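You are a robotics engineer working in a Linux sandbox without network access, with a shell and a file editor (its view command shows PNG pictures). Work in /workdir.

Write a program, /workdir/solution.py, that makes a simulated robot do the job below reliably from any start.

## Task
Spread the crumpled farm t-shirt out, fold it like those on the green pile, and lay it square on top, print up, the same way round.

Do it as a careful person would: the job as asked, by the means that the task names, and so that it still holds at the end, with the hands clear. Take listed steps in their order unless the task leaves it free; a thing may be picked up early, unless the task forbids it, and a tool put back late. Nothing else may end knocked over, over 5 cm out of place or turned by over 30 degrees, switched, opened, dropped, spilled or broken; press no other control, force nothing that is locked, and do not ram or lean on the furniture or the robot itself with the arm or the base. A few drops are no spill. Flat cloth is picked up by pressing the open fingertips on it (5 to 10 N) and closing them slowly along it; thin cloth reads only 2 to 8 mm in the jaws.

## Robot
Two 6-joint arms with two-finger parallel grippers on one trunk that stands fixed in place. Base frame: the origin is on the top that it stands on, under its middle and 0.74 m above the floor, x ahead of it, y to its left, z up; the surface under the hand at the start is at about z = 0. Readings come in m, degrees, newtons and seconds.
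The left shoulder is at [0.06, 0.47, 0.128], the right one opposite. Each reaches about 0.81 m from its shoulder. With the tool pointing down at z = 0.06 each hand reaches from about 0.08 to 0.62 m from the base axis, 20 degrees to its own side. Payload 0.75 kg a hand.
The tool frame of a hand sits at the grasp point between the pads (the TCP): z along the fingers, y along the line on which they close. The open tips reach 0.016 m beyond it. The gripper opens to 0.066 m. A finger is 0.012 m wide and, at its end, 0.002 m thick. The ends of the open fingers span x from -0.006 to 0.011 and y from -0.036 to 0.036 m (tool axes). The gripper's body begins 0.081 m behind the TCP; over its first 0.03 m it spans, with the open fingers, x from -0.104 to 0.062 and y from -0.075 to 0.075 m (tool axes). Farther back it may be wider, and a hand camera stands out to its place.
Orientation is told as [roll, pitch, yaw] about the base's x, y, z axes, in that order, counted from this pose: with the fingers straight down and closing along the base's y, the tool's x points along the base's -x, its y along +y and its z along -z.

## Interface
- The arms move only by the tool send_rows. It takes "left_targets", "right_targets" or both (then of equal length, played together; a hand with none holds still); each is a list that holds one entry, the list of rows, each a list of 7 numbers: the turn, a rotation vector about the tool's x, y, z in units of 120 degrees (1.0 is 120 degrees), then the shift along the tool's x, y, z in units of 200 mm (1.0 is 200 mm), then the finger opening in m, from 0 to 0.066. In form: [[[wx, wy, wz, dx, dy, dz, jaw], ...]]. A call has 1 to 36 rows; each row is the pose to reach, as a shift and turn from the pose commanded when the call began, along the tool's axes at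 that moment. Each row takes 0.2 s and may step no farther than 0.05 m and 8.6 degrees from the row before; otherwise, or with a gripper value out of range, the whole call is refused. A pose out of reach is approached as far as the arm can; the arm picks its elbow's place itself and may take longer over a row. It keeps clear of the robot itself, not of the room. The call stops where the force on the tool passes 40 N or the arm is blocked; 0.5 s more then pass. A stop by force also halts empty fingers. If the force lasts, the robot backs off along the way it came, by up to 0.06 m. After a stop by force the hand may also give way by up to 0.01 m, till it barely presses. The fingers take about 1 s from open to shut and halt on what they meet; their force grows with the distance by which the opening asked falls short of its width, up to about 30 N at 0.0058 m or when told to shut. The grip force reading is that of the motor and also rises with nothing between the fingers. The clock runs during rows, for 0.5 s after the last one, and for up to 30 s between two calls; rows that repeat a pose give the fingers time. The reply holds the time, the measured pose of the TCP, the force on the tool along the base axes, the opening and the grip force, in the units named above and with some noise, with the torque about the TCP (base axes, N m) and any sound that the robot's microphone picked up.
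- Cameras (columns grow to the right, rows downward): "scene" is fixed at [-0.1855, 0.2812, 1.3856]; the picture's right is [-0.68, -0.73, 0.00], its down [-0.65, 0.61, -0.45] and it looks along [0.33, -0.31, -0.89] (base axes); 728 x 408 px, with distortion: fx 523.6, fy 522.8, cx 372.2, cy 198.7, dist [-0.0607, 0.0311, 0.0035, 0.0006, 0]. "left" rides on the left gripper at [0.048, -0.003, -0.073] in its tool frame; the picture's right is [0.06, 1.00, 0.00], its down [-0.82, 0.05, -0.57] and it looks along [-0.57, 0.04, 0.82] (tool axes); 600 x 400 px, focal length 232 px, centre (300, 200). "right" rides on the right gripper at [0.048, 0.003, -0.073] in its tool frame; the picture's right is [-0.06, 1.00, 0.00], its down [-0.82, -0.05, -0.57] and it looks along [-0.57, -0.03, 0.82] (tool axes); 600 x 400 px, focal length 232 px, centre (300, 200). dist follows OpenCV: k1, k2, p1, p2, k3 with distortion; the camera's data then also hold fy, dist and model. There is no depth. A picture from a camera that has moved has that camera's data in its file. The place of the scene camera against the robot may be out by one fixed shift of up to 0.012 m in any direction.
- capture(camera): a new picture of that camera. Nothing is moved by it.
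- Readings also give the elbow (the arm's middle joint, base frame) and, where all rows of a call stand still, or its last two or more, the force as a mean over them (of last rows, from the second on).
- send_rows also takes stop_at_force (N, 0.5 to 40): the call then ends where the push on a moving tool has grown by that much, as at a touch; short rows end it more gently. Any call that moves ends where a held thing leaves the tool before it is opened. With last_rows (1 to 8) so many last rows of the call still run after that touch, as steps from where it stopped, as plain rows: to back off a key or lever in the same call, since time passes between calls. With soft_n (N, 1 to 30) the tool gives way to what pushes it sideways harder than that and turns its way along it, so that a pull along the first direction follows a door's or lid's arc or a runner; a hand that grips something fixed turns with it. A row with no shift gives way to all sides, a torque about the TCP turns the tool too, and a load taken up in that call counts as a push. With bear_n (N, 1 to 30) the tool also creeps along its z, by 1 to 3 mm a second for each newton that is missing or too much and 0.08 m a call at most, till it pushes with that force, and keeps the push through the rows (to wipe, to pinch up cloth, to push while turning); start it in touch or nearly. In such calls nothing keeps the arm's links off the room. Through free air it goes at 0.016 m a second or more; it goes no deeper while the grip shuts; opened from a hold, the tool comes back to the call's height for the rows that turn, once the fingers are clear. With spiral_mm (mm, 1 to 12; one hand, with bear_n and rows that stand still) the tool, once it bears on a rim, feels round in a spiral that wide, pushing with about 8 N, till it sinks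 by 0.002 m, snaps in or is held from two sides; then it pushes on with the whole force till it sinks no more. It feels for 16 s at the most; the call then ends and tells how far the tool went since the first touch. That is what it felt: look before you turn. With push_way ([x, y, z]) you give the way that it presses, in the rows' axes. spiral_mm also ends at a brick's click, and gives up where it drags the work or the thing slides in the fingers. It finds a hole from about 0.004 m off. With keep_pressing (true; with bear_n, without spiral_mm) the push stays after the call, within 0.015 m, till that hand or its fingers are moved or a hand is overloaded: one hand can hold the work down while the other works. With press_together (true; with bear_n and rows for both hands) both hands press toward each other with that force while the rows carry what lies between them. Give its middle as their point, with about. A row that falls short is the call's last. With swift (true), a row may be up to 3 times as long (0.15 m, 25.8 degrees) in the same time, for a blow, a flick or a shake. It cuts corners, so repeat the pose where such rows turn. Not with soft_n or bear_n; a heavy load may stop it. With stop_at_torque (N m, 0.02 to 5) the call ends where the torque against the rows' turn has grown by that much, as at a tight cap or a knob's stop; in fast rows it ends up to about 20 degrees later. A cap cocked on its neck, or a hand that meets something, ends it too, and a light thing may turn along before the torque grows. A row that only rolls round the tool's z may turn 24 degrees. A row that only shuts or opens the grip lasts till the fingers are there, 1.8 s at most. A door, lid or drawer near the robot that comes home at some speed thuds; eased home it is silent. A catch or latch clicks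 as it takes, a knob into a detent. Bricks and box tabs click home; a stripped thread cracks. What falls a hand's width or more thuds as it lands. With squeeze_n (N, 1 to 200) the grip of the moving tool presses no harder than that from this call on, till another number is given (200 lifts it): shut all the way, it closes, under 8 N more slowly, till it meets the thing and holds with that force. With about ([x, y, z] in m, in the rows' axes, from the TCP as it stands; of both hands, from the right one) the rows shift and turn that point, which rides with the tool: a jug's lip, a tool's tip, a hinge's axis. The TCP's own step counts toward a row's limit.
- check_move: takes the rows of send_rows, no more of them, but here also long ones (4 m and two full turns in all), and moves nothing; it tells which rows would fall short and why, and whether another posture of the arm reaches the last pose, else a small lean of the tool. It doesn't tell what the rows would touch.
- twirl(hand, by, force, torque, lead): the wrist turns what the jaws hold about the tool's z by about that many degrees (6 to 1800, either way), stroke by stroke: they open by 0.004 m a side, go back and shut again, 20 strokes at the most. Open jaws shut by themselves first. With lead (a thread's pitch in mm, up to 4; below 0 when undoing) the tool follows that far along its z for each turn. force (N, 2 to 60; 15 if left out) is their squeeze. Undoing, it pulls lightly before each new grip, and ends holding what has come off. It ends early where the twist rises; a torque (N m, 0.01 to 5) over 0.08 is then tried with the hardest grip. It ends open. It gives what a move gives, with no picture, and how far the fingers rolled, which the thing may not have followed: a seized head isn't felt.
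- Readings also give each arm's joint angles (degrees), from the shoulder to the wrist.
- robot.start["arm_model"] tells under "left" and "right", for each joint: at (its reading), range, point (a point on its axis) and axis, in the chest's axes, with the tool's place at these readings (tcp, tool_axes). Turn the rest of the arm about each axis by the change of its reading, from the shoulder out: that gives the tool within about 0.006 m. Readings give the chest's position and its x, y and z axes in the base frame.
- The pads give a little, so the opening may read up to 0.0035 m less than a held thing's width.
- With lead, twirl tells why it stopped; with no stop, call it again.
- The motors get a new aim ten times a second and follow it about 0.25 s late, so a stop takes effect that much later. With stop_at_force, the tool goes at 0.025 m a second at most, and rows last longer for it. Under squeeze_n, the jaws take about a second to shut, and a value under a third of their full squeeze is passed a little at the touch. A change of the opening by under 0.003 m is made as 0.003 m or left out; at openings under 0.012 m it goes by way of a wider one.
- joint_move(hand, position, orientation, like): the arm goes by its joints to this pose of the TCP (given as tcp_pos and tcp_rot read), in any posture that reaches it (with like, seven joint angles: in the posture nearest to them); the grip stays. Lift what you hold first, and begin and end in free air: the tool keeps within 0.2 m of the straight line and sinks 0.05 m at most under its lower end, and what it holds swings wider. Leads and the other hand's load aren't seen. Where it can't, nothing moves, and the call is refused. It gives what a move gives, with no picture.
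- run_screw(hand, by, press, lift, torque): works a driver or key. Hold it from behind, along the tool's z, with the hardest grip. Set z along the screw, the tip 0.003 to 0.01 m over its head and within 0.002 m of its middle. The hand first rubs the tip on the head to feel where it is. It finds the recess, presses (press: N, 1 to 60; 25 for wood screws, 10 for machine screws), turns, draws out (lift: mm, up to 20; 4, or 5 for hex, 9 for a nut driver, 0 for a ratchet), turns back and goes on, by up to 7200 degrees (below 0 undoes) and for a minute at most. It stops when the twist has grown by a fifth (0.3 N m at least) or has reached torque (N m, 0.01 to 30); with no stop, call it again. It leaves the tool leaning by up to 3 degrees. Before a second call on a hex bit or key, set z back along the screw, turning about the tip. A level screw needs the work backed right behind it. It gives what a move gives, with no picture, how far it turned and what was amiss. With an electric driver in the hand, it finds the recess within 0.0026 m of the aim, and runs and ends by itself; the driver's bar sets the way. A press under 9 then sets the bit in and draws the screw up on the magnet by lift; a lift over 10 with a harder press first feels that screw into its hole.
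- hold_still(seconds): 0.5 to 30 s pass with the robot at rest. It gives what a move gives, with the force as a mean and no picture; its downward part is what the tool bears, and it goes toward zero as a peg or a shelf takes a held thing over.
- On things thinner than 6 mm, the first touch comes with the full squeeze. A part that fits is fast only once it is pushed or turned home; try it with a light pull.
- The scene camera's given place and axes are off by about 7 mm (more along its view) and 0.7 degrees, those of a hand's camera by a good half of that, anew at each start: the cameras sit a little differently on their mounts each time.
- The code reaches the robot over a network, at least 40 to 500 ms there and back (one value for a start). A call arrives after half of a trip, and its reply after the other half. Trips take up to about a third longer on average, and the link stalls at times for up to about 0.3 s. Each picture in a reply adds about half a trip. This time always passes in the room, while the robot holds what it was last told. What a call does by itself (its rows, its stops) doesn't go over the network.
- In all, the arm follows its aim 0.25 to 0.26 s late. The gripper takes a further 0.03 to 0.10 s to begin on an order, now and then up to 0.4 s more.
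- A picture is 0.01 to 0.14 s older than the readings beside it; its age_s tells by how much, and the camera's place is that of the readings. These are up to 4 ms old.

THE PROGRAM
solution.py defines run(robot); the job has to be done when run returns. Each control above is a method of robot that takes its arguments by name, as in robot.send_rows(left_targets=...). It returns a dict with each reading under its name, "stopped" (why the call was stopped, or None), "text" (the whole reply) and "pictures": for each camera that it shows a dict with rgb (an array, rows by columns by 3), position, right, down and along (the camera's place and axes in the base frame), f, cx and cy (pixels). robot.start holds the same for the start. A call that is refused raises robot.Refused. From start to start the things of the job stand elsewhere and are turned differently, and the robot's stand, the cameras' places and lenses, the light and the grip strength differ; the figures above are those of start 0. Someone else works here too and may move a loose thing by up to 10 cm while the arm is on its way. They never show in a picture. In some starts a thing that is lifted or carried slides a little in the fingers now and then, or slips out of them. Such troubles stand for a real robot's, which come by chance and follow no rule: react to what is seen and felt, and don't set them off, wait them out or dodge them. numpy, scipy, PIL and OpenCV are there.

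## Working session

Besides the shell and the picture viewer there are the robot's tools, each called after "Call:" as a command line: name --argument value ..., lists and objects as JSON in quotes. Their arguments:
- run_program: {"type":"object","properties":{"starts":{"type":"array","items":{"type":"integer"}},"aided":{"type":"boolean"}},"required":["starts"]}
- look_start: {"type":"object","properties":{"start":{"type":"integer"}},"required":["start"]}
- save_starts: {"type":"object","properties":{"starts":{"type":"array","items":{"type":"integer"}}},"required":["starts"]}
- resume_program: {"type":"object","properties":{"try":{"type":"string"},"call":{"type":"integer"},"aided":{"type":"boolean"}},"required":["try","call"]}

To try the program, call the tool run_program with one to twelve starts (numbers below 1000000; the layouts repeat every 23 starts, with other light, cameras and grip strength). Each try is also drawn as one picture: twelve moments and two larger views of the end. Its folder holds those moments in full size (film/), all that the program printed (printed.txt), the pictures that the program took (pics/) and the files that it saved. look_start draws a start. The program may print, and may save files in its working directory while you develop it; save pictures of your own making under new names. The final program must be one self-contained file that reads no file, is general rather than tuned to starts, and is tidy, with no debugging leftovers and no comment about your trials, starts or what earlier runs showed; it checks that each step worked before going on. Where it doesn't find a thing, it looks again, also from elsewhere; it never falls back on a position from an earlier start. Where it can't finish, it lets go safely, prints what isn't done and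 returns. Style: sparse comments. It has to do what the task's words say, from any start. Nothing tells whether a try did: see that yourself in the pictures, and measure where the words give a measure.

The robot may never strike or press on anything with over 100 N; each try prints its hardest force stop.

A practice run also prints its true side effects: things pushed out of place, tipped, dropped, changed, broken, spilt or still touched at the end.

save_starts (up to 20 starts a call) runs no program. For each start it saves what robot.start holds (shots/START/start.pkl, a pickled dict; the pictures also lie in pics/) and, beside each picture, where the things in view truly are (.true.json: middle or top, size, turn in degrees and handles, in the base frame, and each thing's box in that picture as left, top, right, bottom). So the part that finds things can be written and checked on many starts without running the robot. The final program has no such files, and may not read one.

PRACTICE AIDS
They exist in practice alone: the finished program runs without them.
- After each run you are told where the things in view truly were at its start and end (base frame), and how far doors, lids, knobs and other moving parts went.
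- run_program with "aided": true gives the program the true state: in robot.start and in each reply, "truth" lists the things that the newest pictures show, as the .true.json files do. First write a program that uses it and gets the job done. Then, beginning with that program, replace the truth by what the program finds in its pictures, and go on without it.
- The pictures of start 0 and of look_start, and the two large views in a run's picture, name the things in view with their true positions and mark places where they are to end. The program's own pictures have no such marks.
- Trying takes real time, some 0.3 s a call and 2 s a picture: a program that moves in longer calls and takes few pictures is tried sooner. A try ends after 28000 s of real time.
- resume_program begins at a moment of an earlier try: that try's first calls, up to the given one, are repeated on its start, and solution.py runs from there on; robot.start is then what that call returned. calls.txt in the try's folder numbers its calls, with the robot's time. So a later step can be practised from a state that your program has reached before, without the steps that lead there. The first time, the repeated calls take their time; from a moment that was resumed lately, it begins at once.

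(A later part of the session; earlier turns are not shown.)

View /workdir/v/a.jpg

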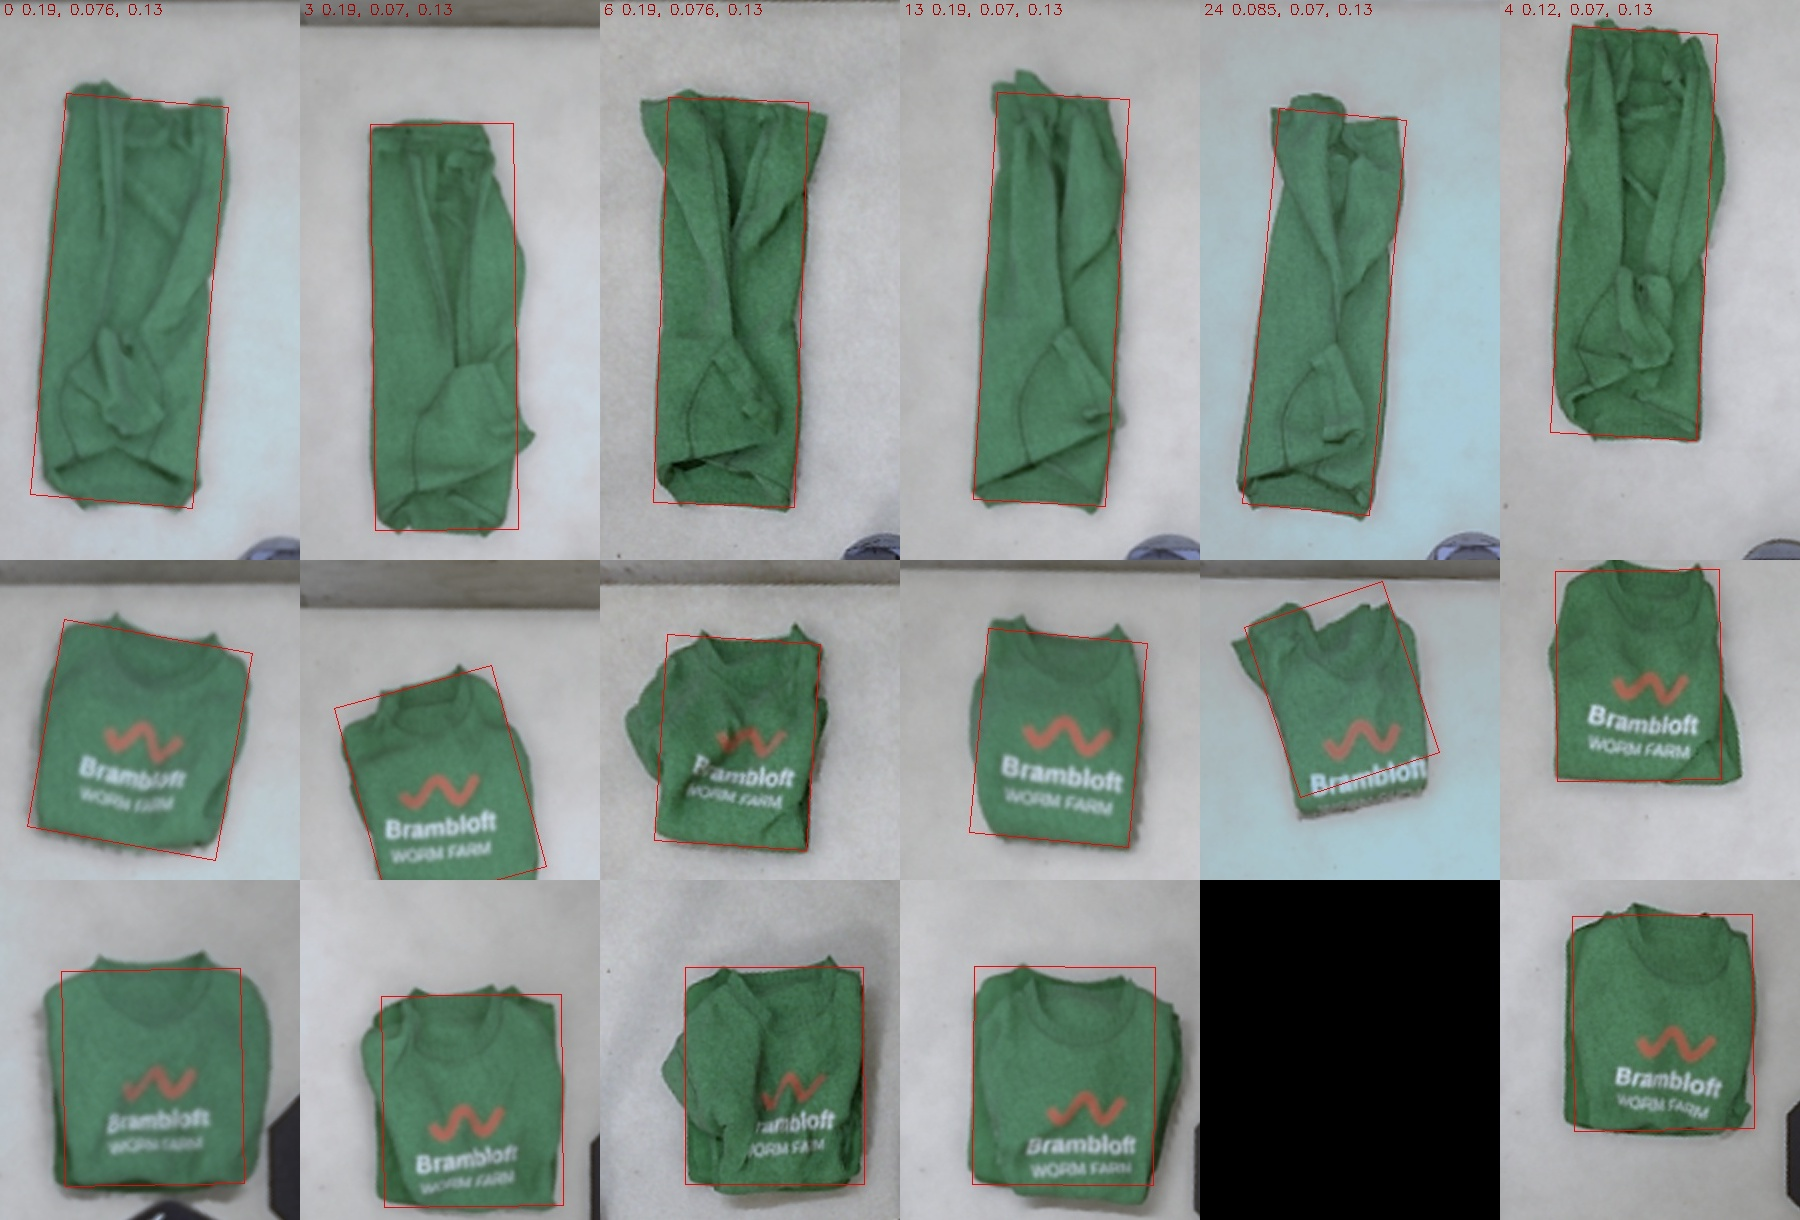

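View /workdir/v/b.jpg

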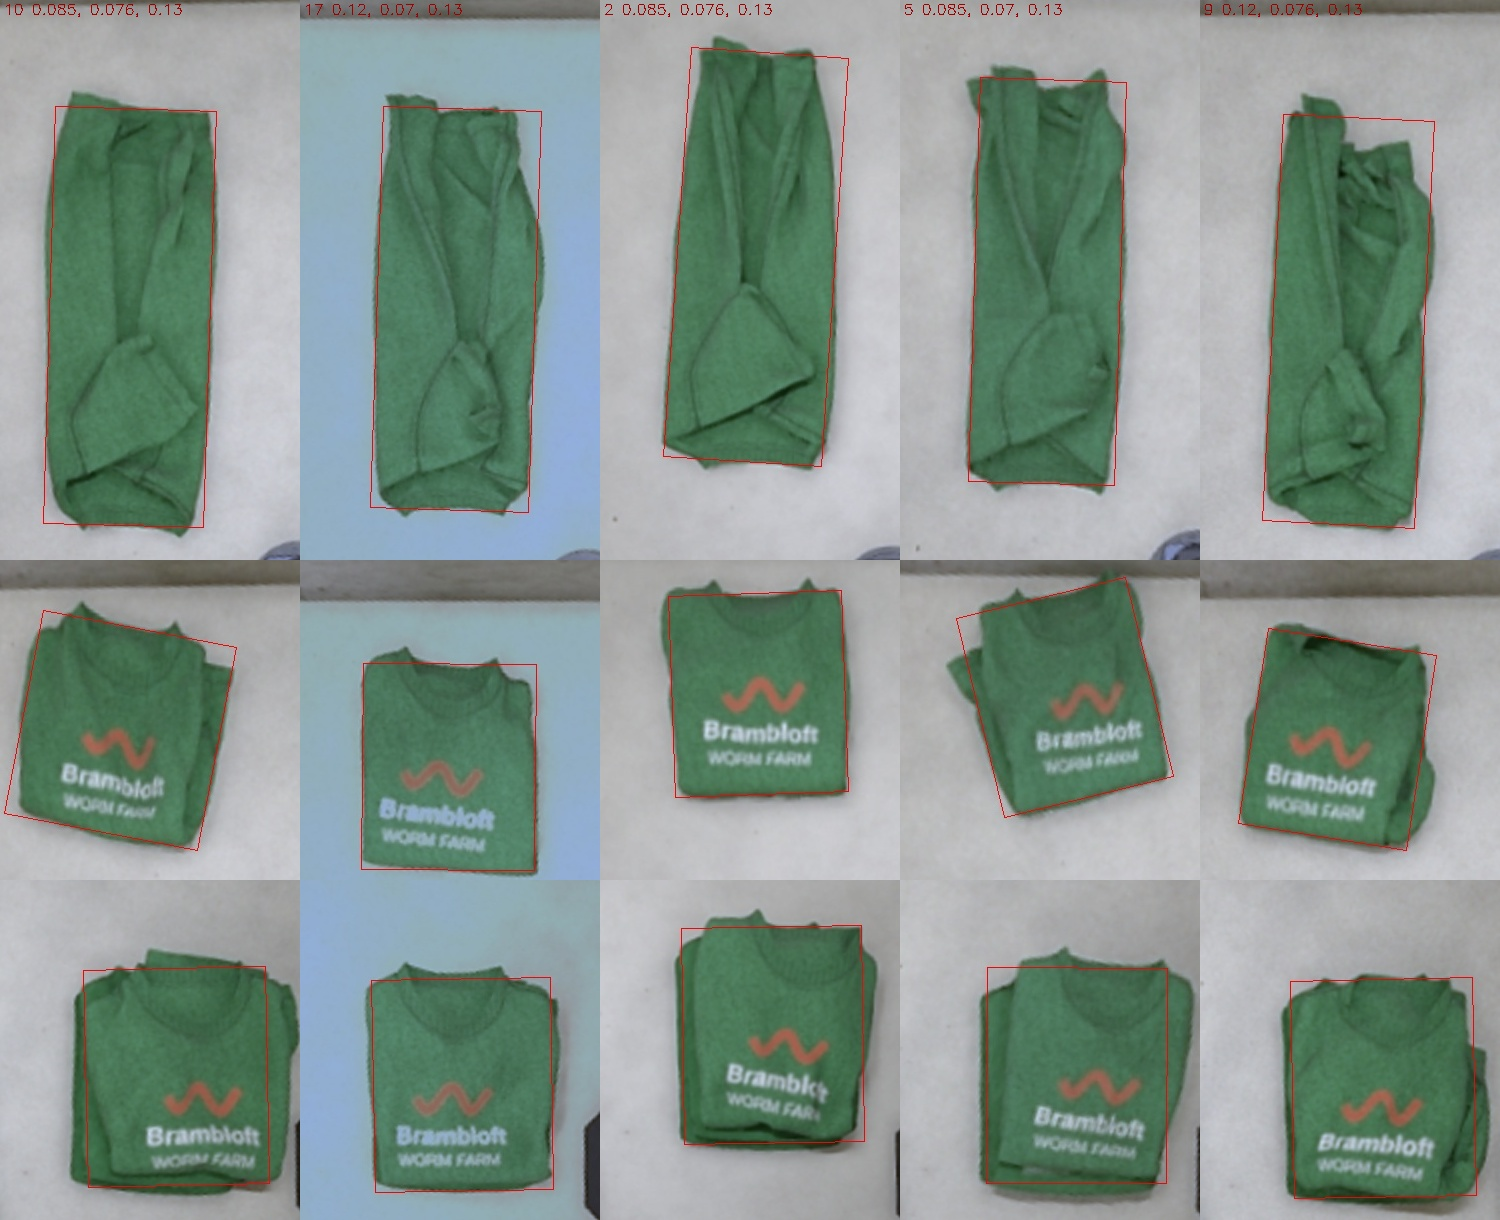

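```bash
cd /workdir && cat dev/e11.py
```

```text
MID = 0.14
HALF = 0.076
LOOP = 0.024
SIDE_OF = {"left": 1, "right": -1}

def shirt_mask(W, z=0.004):
    W.look(z)
    m = W.view.cloth & ~W.pile
    lab, n = ndimage.label(grown(grown(m, -0.003), 0.003))
    return lab == 1 + np.argmax(np.bincount(lab.ravel())[1:])

def mark(W, name, extra=(), lines=()):
    snap(W.view, name, [], list(lines) + [np.array([t[0], t[0] + 0.04 * t[1]]) for t in extra])

def boxline(f, half):
    return f.table(np.array([[1, 1], [1, -1], [-1, -1], [-1, 1], [1, 1]]) * half)

def tip_grip(W, h, t, inset=0.013, opening=0.045, yaw=None, slack=45):
    yaw = heading(t[1]) if yaw is None else yaw
    for s in (slack, 90):
        g = W.grip(h, t[0] + inset * t[1], [yaw, yaw + 180], s, opening)
        if g.room > 0.002: break
    g.inward = t[1]
    return g

def edge_grip(W, h, edge, inward, yaws, bite=0.017, opening=0.036, slack=0, dip=0):
    return W.grip(h, edge + (bite - opening / 2) * inward, yaws, slack, opening, opening / 2 * inward, dip * inward)

def pinch_sides(W, edges, yaw, thick=0.0, **k):
    A = W.arms
    inward = unit(edges["left"] - edges["right"])
    yaws = [heading(inward) - 90 + yaw]
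    r = W.pinch(edge_grip(W, "right", edges["right"], inward, yaws, **k), thick)
    if length(edges["left"] - edges["right"]) < 0.25:
        p = A.aim["right"]
        A.go({"right": pose(p[:2] - 0.005 * inward, p[2] + 0.004, lean=max(p[LEAN], 28))})
    return length(W.pinch(edge_grip(W, "left", edges["left"], -inward, yaws, **k), thick) - r)

def pair(x, d, y=MID):
    return {h: np.array([x, y + s * d / 2]) for h, s in SIDE_OF.items()}

def both(W, places, z, **k):
    return {h: W.at(h, places[h], z, **{n: v[h] if isinstance(v, dict) else v for n, v in k.items()}) for h in HANDS}

def stretch_lay(W, tl, tr, d, top, sleeves=False):
    A = W.arms
    W.pinch(tip_grip(W, "right", tr)); W.pinch(tip_grip(W, "left", tl))
    yaw = {"left": np.clip(A.aim["left"][YAW], -110, 20), "right": np.clip(A.aim["right"][YAW], 40, 130)}
    y = 0.115 if sleeves else MID
    A.go({h: W.drawn_back(h, 0.12) for h in HANDS}, both(W, pair(0.25, d, y), 0.4, lean=20, yaw=yaw))
    while d < top:
        d += 0.02
        A.go(both(W, pair(0.25, d, y), 0.4))
        F = (A.now["right_force"][1] - A.now["left_force"][1]) / 2
        if F > 5.2:
            d -= 0.02
            break
    log(f"   STRETCH d={d:.3f}")
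    W.check(HANDS)
    if sleeves:
        A.go(both(W, pair(0.12, d, y), 0.41), {"left": pose(), "rows": 4}, step=0.033)
        A.go(*W.lay(pair(0.12, d, y), pair(W.wall - 0.115, d, MID), 0.38), step=0.1, swift=True)
    else:
        A.go(both(W, pair(0.16, d), 0.39), {"left": pose(), "rows": 4}, *W.lay(pair(0.16, d), pair(0.46, d), 0.28), step=0.033)
    W.let_go(HANDS); W.park()

def hem_lay(W, cl, cr):
    A = W.arms
    up = -left_of(unit(cl - cr))
    pinch_sides(W, {"left": cl + 0.016 * up, "right": cr + 0.016 * up}, 180, slack=8, bite=0.019, opening=0.038)
    d, x0, x1 = 0.306, 0.065, W.wall - 0.112
    half = {"left": -90, "right": 90}
    A.go({h: pose(z=0.12) for h in HANDS}, both(W, pair(0.25, d - 0.02), 0.475, lean=20, side=0, yaw=half))
    A.go(both(W, pair(x0, d), 0.475), {"left": pose(), "rows": 4}, step=0.033)
    log("   HEMGAP", round(A.measured("left")[1] - A.measured("right")[1], 3), (A.now["right_force"][1] - A.now["left_force"][1]) / 2)
    A.go(*W.lay(pair(x0, d), pair(x1, d), 0.41, yaw={h: ([0.87, 1], [half[h], 0.1 * half[h]]) for h in HANDS}), step=0.11, swift=True)
    W.let_go(HANDS, 0.03, {h: [0, 0.02 * s] for h, s in SIDE_OF.items()}); W.park()

def draw_out(W, g):
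    A = W.arms
    W.pinch(g)
    a, b = np.array([0.35, 0.52]), np.array([0.35, -0.02])
    legs = W.lay({"left": a}, {"left": b}, 0.48, lean={"left": ([0, 1], [50, 0])})
    A.go({"left": W.drawn_back("left", 0.15)}, {"left": W.at("left", (0.33, 0.33), 0.45, lean=30, yaw=-40)}, {"left": W.at("left", a, 0.58, lean=60)}, {"left": pose(), "rows": 5}, *legs, step=0.042)
    W.let_go(["left"]); W.park()
    T = tips(shirt_mask(W))
    tr, tl = min(T, key=lambda t: length(t[0] - b)), max(T, key=lambda t: length(t[0] - b))
    mark(W, "line", [tl, tr])
    stretch_lay(W, tl, tr, min(length(tl[0] - tr[0]) - 0.01, 0.48), 0.53)

def spread(W):
    shapes = FoldedShapes()
    for k in range(8):
        try:
            m = shirt_mask(W); T = tips(m); ring = outline(m)
            frame, fit = fit_flat(m, range(160, 201, 10))
            q, C, clear = shapes.fit(m)
            log("state", round(fit, 2), round(frame.angle), round(q, 2), clear, (W.view.orange & m).sum())
            first = lobes(m)
            if fit > 0.77 and abs(wrap(frame.angle - 180)) < 20:
                mark(W, "flat", [], [frame.table(np.vstack([SHIRT, SHIRT[:1]]))])
                uv = frame.own(ring)
                middle = uv[abs(uv[:, 1]) < 0.1, 0]
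                long = np.percentile(middle, 90) - np.percentile(middle, 30)
                ends = [outermost(frame, m, s, 0.27, 0.39) for s in (-1, 1)]
                log("   FLAT", long.round(3), np.round(ends, 3).tolist())
                sleeves = [(frame.table(e), -s * frame.across) for e, s in zip(ends, (-1, 1))]
                if (W.view.orange & m).sum() > 30:
                    first = sleeves
                elif fit > 0.86 and long > 0.395 and min(abs(e[1]) for e in ends) > 0.183 or k > 5:
                    return frame
                else:
                    stretch_lay(W, *sleeves, min(0.43, length(ends[0] - ends[1]) + 0.01), 0.465, True)
                    continue
            elif q > 0.82:
                near = [min(T, key=lambda t: length(t[0] - c)) for c in C]
                for i in HEM:
                    if length(near[i][0] - C[i]) > 0.025:
                        near[i] = ring[length(ring - C[i]).argmin()], unit(GRID[m].mean(0) - C[i]), 90
                err = np.array([length(t[0] - c) for t, c in zip(near, C)])
                edge = np.linspace(near[0][0], near[1][0], 9)
                straight = cKDTree(ring).query(edge)[0].max() < 0.025 and 0.25 < length(edge[0] - edge[-1]) < 0.35
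                log("err", np.round(err, 3), straight)
                two = HEM if clear[HEM].all() and err[HEM].max() < 0.05 and straight else SLEEVES if clear[SLEEVES].all() and err[SLEEVES].max() < 0.07 else None
                if two:
                    tl, tr = sorted([near[i] for i in two], key=lambda t: -t[0][1])
                    mark(W, "laid", [tl, tr], shapes.parts)
                    hem_lay(W, tl[0], tr[0]) if two is HEM else stretch_lay(W, tl, tr, 0.43, 0.465, True)
                    continue
                first = [near[i] for i in (2, 3, 0, 1) if clear[i] and err[i] < 0.03] + first
            t = next(t for t in first if tip_grip(W, "left", t).room > 0)
            mark(W, "heap", [t])
            draw_out(W, tip_grip(W, "left", t))
        except Trouble as e:
            recover(W, e)

def outermost(frame, m, side, u0, u1, slant=0.0):
    uv = frame.own(outline(m)); uv = uv[(uv[:, 0] > u0) & (uv[:, 0] < u1)]
    return uv[(side * uv[:, 1] + slant * uv[:, 0]).argmax()]

def recover(W, e):
    log("trouble", e)
    A = W.arms
    moves = (lambda: A.go({h: pose(jaw=0.04) for h in HANDS}, exact=True),
             lambda: A.go({h: pose(A.aim[h][:2] + 0.03 * outward(h, A.aim[h]) * (length(A.aim[h][:2] - SHOULDER[h][:2]) < 0.25), max(A.aim[h][2], 0.09) + 0.02) for h in HANDS}, anyway=True),
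             lambda: W.park(["left"]), lambda: W.park(["right"]), W.park)
    for move in moves:
        try: move()
        except Trouble as e: log("   still", e)

def safely(W, f, *a, **k):
    try:
        f(W, *a, **k)
        return True
    except Trouble as e:
        recover(W, e)

def free_edges(W):
    """Points of the cloth's outline that border on bare table."""
    labels, n = ndimage.label(grown(grown(W.view.cloth & ~W.pile, -0.003), 0.003))
    ring = np.vstack([outline(labels == i) for i in 1 + np.flatnonzero(np.bincount(labels.ravel())[1:] > 150)])
    c, r = np.round(to_cell(ring)).astype(int).T
    return ring[~grown(W.view.dark | ~W.view.seen | W.pile, 0.008)[r, c]]

def follow(frame, before, points, side):
    """The frame, moved along with the half of the outline that is not being folded."""
    kept = frame.own(before)
    tree = cKDTree(kept[side * kept[:, 1] < 0.06])
    q = [*frame.table([0.25, 0]), frame.angle]
    def moved(q): return Frame(q[:2] - 0.25 * direction(q[2]), q[2])
    for scale in (0.015, 0.004):
        uv = moved(q).own(points)
        use = side * uv[:, 1] < 0.045
        weight = np.interp(uv[use, 0], [0.1, 0.3], [0.5, 1])
        q = optimize.least_squares(lambda q: weight * tree.query(moved(q).own(points[use]))[0], q, x_scale=[0.01, 0.01, 2], loss="cauchy", f_scale=scale).x
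    return moved(q)

def edge_at(frame, points, side, u0, u1):
    uv = frame.own(points) * [1, side]
    v = uv[(uv[:, 0] > u0) & (uv[:, 0] < u1) & (uv[:, 1] > 0.04), 1]
    return np.median(v) if len(v) > 4 else np.nan

def profile(name, frame, points, side):
    log("   PROFILE", name, side, frame.origin.round(3), round(frame.angle, 1), ' '.join('%4.0f' % (1000 * edge_at(frame, points, side, u - 0.015, u + 0.015)) for u in (0.03, 0.1, 0.17, 0.22, 0.27, 0.32, 0.37)))

def carry_over(W, g, end):
    A, h = W.arms, "left"
    W.pinch(g)
    way, reach = unit(end - g.xy), length(end - g.xy)
    out = outward(h, g.xy + W.shift[h])
    first = g.pose[LEAN] * out + g.pose[SIDE] * left_of(out)
    legs = []
    for a in np.radians(np.arange(30, 181, 30)):
        t = (1 - np.cos(a)) / 2
        legs.append({h: W.at(h, g.xy + t * reach * way, 0.02 + 0.014 * t + 0.38 * reach * np.sin(a), toward=(1 - t) * first - t * 40 * way)})
    A.go(*legs, step=0.03)
    W.check([h])
    return way

def guide(frame):
    return [frame.table([[0, -HALF], [0.43, -HALF], [0.43, HALF], [0, HALF], [0, -HALF]])]

def fold_sleeve(W, frame, side, m):
    A, h, out = W.arms, "left", side * frame.across
    uv = outermost(frame, m, side, 0.27, 0.37)
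    log("   sleeve", side, uv.round(3))
    HALF = V["half"]
    if abs(uv[1]) < HALF + 0.02: return
    g = tip_grip(W, h, (frame.table(uv), -out), inset=0.009, opening=0.034, slack=16)
    carry_over(W, g, frame.table([uv[0] + 0.012, side * (2 * HALF - abs(uv[1]) + 0.048 + 0.01 * side)]))
    for k in range(2):
        W.look(0.007); points = free_edges(W)
        now = follow(frame, outline(m), points, side)
        profile("held", now, points, side); mark(W, "held", [], guide(now))
        more = edge_at(now, points, side, 0.27, 0.39) - HALF
        if not more > 0.006 or k: break
        p, by = A.aim[h].copy(), -min(1.8 * more, 0.05) * out
        A.go({h: pose(p[:2] + 0.3 * by, 0.06)}, {h: pose(p[:2] + by, 0.055)}, {h: pose(p[:2] + by, p[2])}, step=0.02)
    W.let_go([h], 0.026, {h: -0.016 * out}); W.park([h])

def fold_hem(W, frame, side, m):
    h, out = "left", side * frame.across
    uv = outermost(frame, m, side, -0.03, 0.08, -0.6)
    log("   hem", side, uv.round(3))
    if abs(uv[1]) < HALF + 0.012: return
    g = edge_grip(W, h, frame.table(uv) - 0.012 * out, frame.along, [frame.angle - 270], slack=24)
    carry_over(W, g, frame.table([0.02, side * (0.032 + 0.014 * side)]))
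    W.let_go([h], 0.026, {h: -0.016 * out}); W.park([h])

def fold_rest(W, frame, side, m):
    h, out = "left", side * frame.across
    uv = outermost(frame, m, side, -0.03, 0.42)
    if abs(uv[1]) < HALF + 0.035: return True
    log("   rest", side, uv.round(3))
    g = tip_grip(W, h, (frame.table(uv), -out), inset=0.009, opening=0.034, slack=16)
    carry_over(W, g, frame.table([uv[0], side * (2 * HALF - abs(uv[1]) + 0.009)]))
    W.let_go([h], 0.026, {h: -0.016 * out}); W.park([h])

def side_folds(W, frame):
    m = shirt_mask(W, 0.007)
    for side in (1, -1):
        for f in (fold_sleeve, fold_hem, fold_rest):
            try:
                if f(W, frame, side, m): continue
            except Trouble as e:
                recover(W, e)
            before, m = outline(m), shirt_mask(W, 0.007)
            frame = follow(frame, before, outline(m), side)
            profile(f.__name__, frame, outline(m), side); mark(W, "fold", [], guide(frame))
    profile("strip", frame, outline(m), 1)
    return frame

def side_edges(m, box, u):
    uv = box.own(outline(m)); band = uv[abs(uv[:, 0] - u) < 0.008]
    if not (band[:, 1] > 0).any() or not (band[:, 1] < 0).any(): raise Trouble("the edges are not in view")
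    return {h: box.table([u, np.median(band[s * band[:, 1] > 0, 1])]) for h, s in SIDE_OF.items()}

def find_pile(W):
    return fit_box(View(W.view.pic, 0.02).cloth & View(W.view.pic, 0.031).cloth & W.pile)

def end_at(m, box, sign, v=0.0, width=0.05):
    uv = box.own(outline(m)); u = uv[(abs(uv[:, 1] - v) < width) & (sign * uv[:, 0] > 0), 0]
    if len(u) < 3: raise Trouble("the end is not in view")
    return sign * np.percentile(sign * u, 70)

def settle_shift(W, h, xy):
    W.shift[h] = W.arms.measured(h)[:2] - xy

def take_sides(W, m, box, sign, gap, thick, bite=0.018, opening=0.036):
    A = W.arms
    u = end_at(m, box, sign) - sign * gap
    edges = side_edges(m, box, u)
    if sign < 0:
        A.go({"left": W.at("left", edges["left"] + [0.08, 0.14], 0.15, yaw=-100, lean=0), "right": W.at("right", edges["right"] + [0.05, -0.02], 0.13, yaw=100, lean=10)})
    inward = unit(edges["left"] - edges["right"])
    got = {}
    for h in ("right", "left"):
        got[h] = W.pinch(edge_grip(W, h, edges[h], -SIDE_OF[h] * inward, [heading(inward) + 90 * -sign], bite, opening, 8, 4), thick)
        settle_shift(W, h, got[h])
        if h == "right":
            p = A.aim[h]; A.go({h: pose(p[:2] - 0.005 * inward, p[2] + 0.004, lean=max(p[LEAN], 28))})
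    return {h: box.own(got[h]) for h in HANDS}

def near_end(view, frame, v0, v1, reach=0.19):
    """Where the cloth ends toward the robot, between two places across the frame."""
    middle, half = frame.moved(v=(v0 + v1) / 2), [reach, (v1 - v0) / 2]
    cloth, hidden = sampled(view.cloth, middle, half) > 0.5, sampled(grown(view.dark, 0.006), middle, half) > 0.5
    last = len(cloth) - 1 - cloth[::-1].argmax(0)
    free = cloth.any(0) & ~hidden[last, np.arange(len(last))]
    return reach - CELL * (np.median(last[free]) + 0.5) if free.sum() > 5 else np.nan

def half_fold(W):
    A = W.arms
    m, box = seen_box(W, "STRIP", 0.007)
    neck, hem = end_at(m, box, -1), end_at(m, box, 1)
    got = take_sides(W, m, box, -1, 0.042, 0.006)
    u0, v0 = np.mean([got[h] for h in HANDS], 0)
    v1 = box.own(sum(side_edges(m, box, hem - 0.06).values()) / 2)[1]
    gap = u0 - neck
    u1 = neck + 0.456 - gap
    d = got["left"][1] - got["right"][1] + 0.026
    yaw0 = {h: A.aim[h][YAW] for h in HANDS}
    back = np.clip(box.table([neck, v0])[0] - (W.wall - 0.52), 0, 0.06)
    u0, u1 = u0 - back, u1 - back
    def leg(t, z, rolled):
        leg = {h: W.at(h, box.table([u0 + t * (u1 - u0), v0 + t * (v1 - v0) + s * d / 2]), z, yaw=yaw0[h] + rolled * (box.angle - yaw0[h]),
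                       toward=-s * 32 * box.across + 18 * t * box.along) for h, s in SIDE_OF.items()}
        for h in HANDS: leg[h][2] += 0.03 * length(leg[h][:2] - SHOULDER[h][:2]) * (0.4 if z < 0.05 else 1)
        return leg
    A.go(leg(0, 0.028, 0), step=0.03)
    W.check(HANDS)
    top = V["top"]
    way = {0.19: [(0.15, 0.113), (0.42, 0.189), (0.68, 0.163), (0.86, 0.098)], 0.12: [(0.11, 0.085), (0.33, 0.12), (0.62, 0.115), (0.85, 0.085)],
           0.085: [(0.09, 0.065), (0.3, 0.088), (0.6, 0.082), (0.83, 0.07)]}[top] + [(0.95, 0.055)]
    t0 = A.now["clock"]
    A.go(*[leg(t, z, r) for (t, z), r in zip(way, [0.09, 0.19, 0.29, 0.39, 0.49])], step=0.138, swift=True)
    log("   FLIGHT", round(A.now["clock"] - t0, 1), "gap", round(d, 3), [W.lag(h).round(3) for h in HANDS])
    A.go(leg(0.97, 0.048, 1))
    lag = {h: W.lag(h).clip(-0.012, 0.012) * [1, 1, 0.5] for h in HANDS}
    def down(t, z=0.036):
        last = leg(t, z, 1)
        for h in HANDS: last[h][:3] += lag[h]
        return last
    A.go(down(1), step=0.02)
    W.check(HANDS)
    W.look(0.012); mark(W, "over")
    printed, alike = W.print.find(View(W.view.pic, 0.035), box.moved(u1 + gap - 0.11, v1))
    short = W.size[0] + near_end(W.view, printed, -0.05, 0.05)
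    log("   OVER", box.offset(printed).round(3), round(alike, 2), round(short, 3))
    if alike > 0.7 and short > 0.008:
        more = min(2 * short, 0.05, W.wall - 0.075 - W.place("left")[0]) / (u1 - u0)
        A.go(down(1 + 0.2 * more, 0.065), down(1 + 0.8 * more, 0.058), down(1 + more), step=0.025)
        W.look(0.012); mark(W, "over2")
    W.let_go(HANDS, 0.03, {h: 0.022 * s * box.across for h, s in SIDE_OF.items()}); W.park()

def seen_box(W, name, z):
    m = shirt_mask(W, z); box, half = fit_box(m)
    log(name, box.origin.round(3), round(box.angle, 1), (2 * half).round(3), end_at(m, box, -1).round(3), end_at(m, box, 1).round(3))
    mark(W, name.lower(), [], [boxline(box, half)])
    return m, box

def transfer(W):
    A = W.arms
    m, box = seen_box(W, "PACKET", 0.012); half = fit_box(m)[1]
    pile, size = find_pile(W)
    pile_end = near_end(View(W.view.pic, 0.01), pile, 0, 0.06)
    printed, alike = W.print.find(View(W.view.pic, 0.035), box, 0.07, 180)
    printed, alike = W.print.find(View(W.view.pic, 0.035), printed, 0.01, 3)
    log("PILE", pile.origin.round(3), round(pile.angle, 1), (2 * size).round(3), "print", box.offset(printed).round(3), round(alike, 2))
    if abs(box.offset(printed)[2]) > 30: raise Trouble("the shirt is not folded print up")
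    u = 0.022 - half[0]
    edges = {h: e - 0.004 * box.along for h, e in side_edges(m, box, u + 0.004).items()}
    inward = unit(edges["left"] - edges["right"])
    yaw = {"left": 0, "right": 180}
    got = {}
    for h, dip in (("right", 13), ("left", 19)):
        got[h] = W.pinch(edge_grip(W, h, edges[h], -SIDE_OF[h] * inward, [heading(inward) - 90 + yaw[h]], 0.025, 0.042, 8, dip), 0.016)
        if h == "right":
            p = A.aim[h]; A.go({h: pose(p[:2] - 0.005 * inward, p[2] + 0.004, lean=max(p[LEAN], 22))})
    d = length(got["left"] - got["right"]) + 0.012
    plain = np.r_[u, box.own((edges["left"] + edges["right"]) / 2)[1], 0]
    hold = plain.copy()
    def held(f, z, right, left, sag=0.0):
        grips = f.moved(*hold)
        leg = {h: W.at(h, grips.table([0, s * d / 2]), z + sag * droop, toward=-s * lean * f.across, yaw=f.angle + yaw[h])
               for (h, s), lean, droop in zip(SIDE_OF.items(), (left, right), (0.022, 0.007))}
        leg["right"][1] = max(leg["right"][1], -0.322)
        return leg
    def steer(name, f, z):
        W.look(z); mark(W, name, [], [boxline(pile, size), boxline(f, half)])
        now, alike = W.print.find(W.view, f.moved(*box.offset(printed)))
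        now = now.moved(*printed.offset(box))
        log("   SEEN", name, f.offset(now).round(3), round(alike, 2), "hold", (hold - plain).round(3), [np.degrees(np.arcsin(orientation(h, A.aim[h])[:2, 2])).round() for h in HANDS])
        if alike > 0.7:
            hold[:] = plain + (now.offset(f.moved(*hold)) - plain).clip([-0.03, -0.025, -18], [0.03, 0.025, 18])
    ahead = max(-box.own(pile.origin)[0], size[0] + half[0] + 0.035)
    start = pile.moved(min(ahead, W.wall - 0.03 - half[0] - pile.origin[0]))
    mid = Frame([start.origin[0], (box.origin[1] + start.origin[1]) / 2], pile.angle)
    A.go(held(box, 0.04, 18, 22), held(mid, 0.043, 14, 28), held(start, 0.046, 0, 40), step=0.025)
    W.check(HANDS)
    steer("slid", start, 0.04)
    def over(past): return pile.moved(size[0] - past - u)
    high = V["high"]
    first = held(over(-0.02), high, 0, 38, 1)
    hold[2] += 4
    A.go(first, held(over(0.055 + 0.6 * (high - 0.042)), high, -3, 36, 1), held(pile.moved(0.04), 0.078, -6, 36, 0.8), step=0.135, swift=True)
    W.check(HANDS)
    steer("short", pile.moved(0.04), 0.077)
    drift = near_end(View(W.view.pic, 0.01), pile, 0, 0.06) - pile_end
    log("   DRIFT", round(drift, 3))
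    if -0.06 < drift < -0.005: pile = pile.moved(drift)
    A.go(held(pile.moved(0.017), 0.074, -6, 36, 0.8), step=0.015)
    steer("near", pile.moved(0.017), 0.077)
    A.go(held(pile, 0.068, -6, 36, 0.8), step=0.015)
    steer("there", pile, 0.077)
    p = A.aim["right"].copy(); q = A.aim["left"].copy()
    A.go({"left": pose(q[:2] + 0.01 * pile.across, jaw=0.03), "right": pose(jaw=0.03), "rows": 4}, {"left": pose(q[:2] + 0.02 * pile.across, q[2] + 0.003), "right": pose(z=p[2] + 0.012), "rows": 3}, exact=True)
    A.go({"left": pose(q[:2] + 0.04 * pile.across, q[2] + 0.04), "right": pose(p[:2] + [0.012, 0.003], p[2] + 0.045)}, {"left": pose(q[:2] + [0.06, 0.08], 0.16), "right": pose(p[:2] + [0.1, 0], 0.15)}, anyway=True); W.park()
    steer("done", pile, 0.077)
    W.look(0.05); mark(W, "end", [], [boxline(pile, size)])

V = {}
def run(robot):
    robot = Spy(robot)
    W = Worker(robot); A = W.arms
    pm = [m for m in W.view.pieces() if GRID[m][:, 1].mean() < -0.1][0]
    W.pile = grown(pm, 0.006)
    pile, W.size = find_pile(W)
    W.print = Print(View(W.view.pic, 0.042), pile)
    k = variant(robot)
    V.update(top=(0.19, 0.12, 0.085)[k % 3], half=(0.076, 0.07)[k // 3 % 2], high=0.13)
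    log("variant", k, V)
    frame = spread(W)
    if frame:
        side_folds(W, frame)
        safely(W, half_fold) and safely(W, transfer)
```

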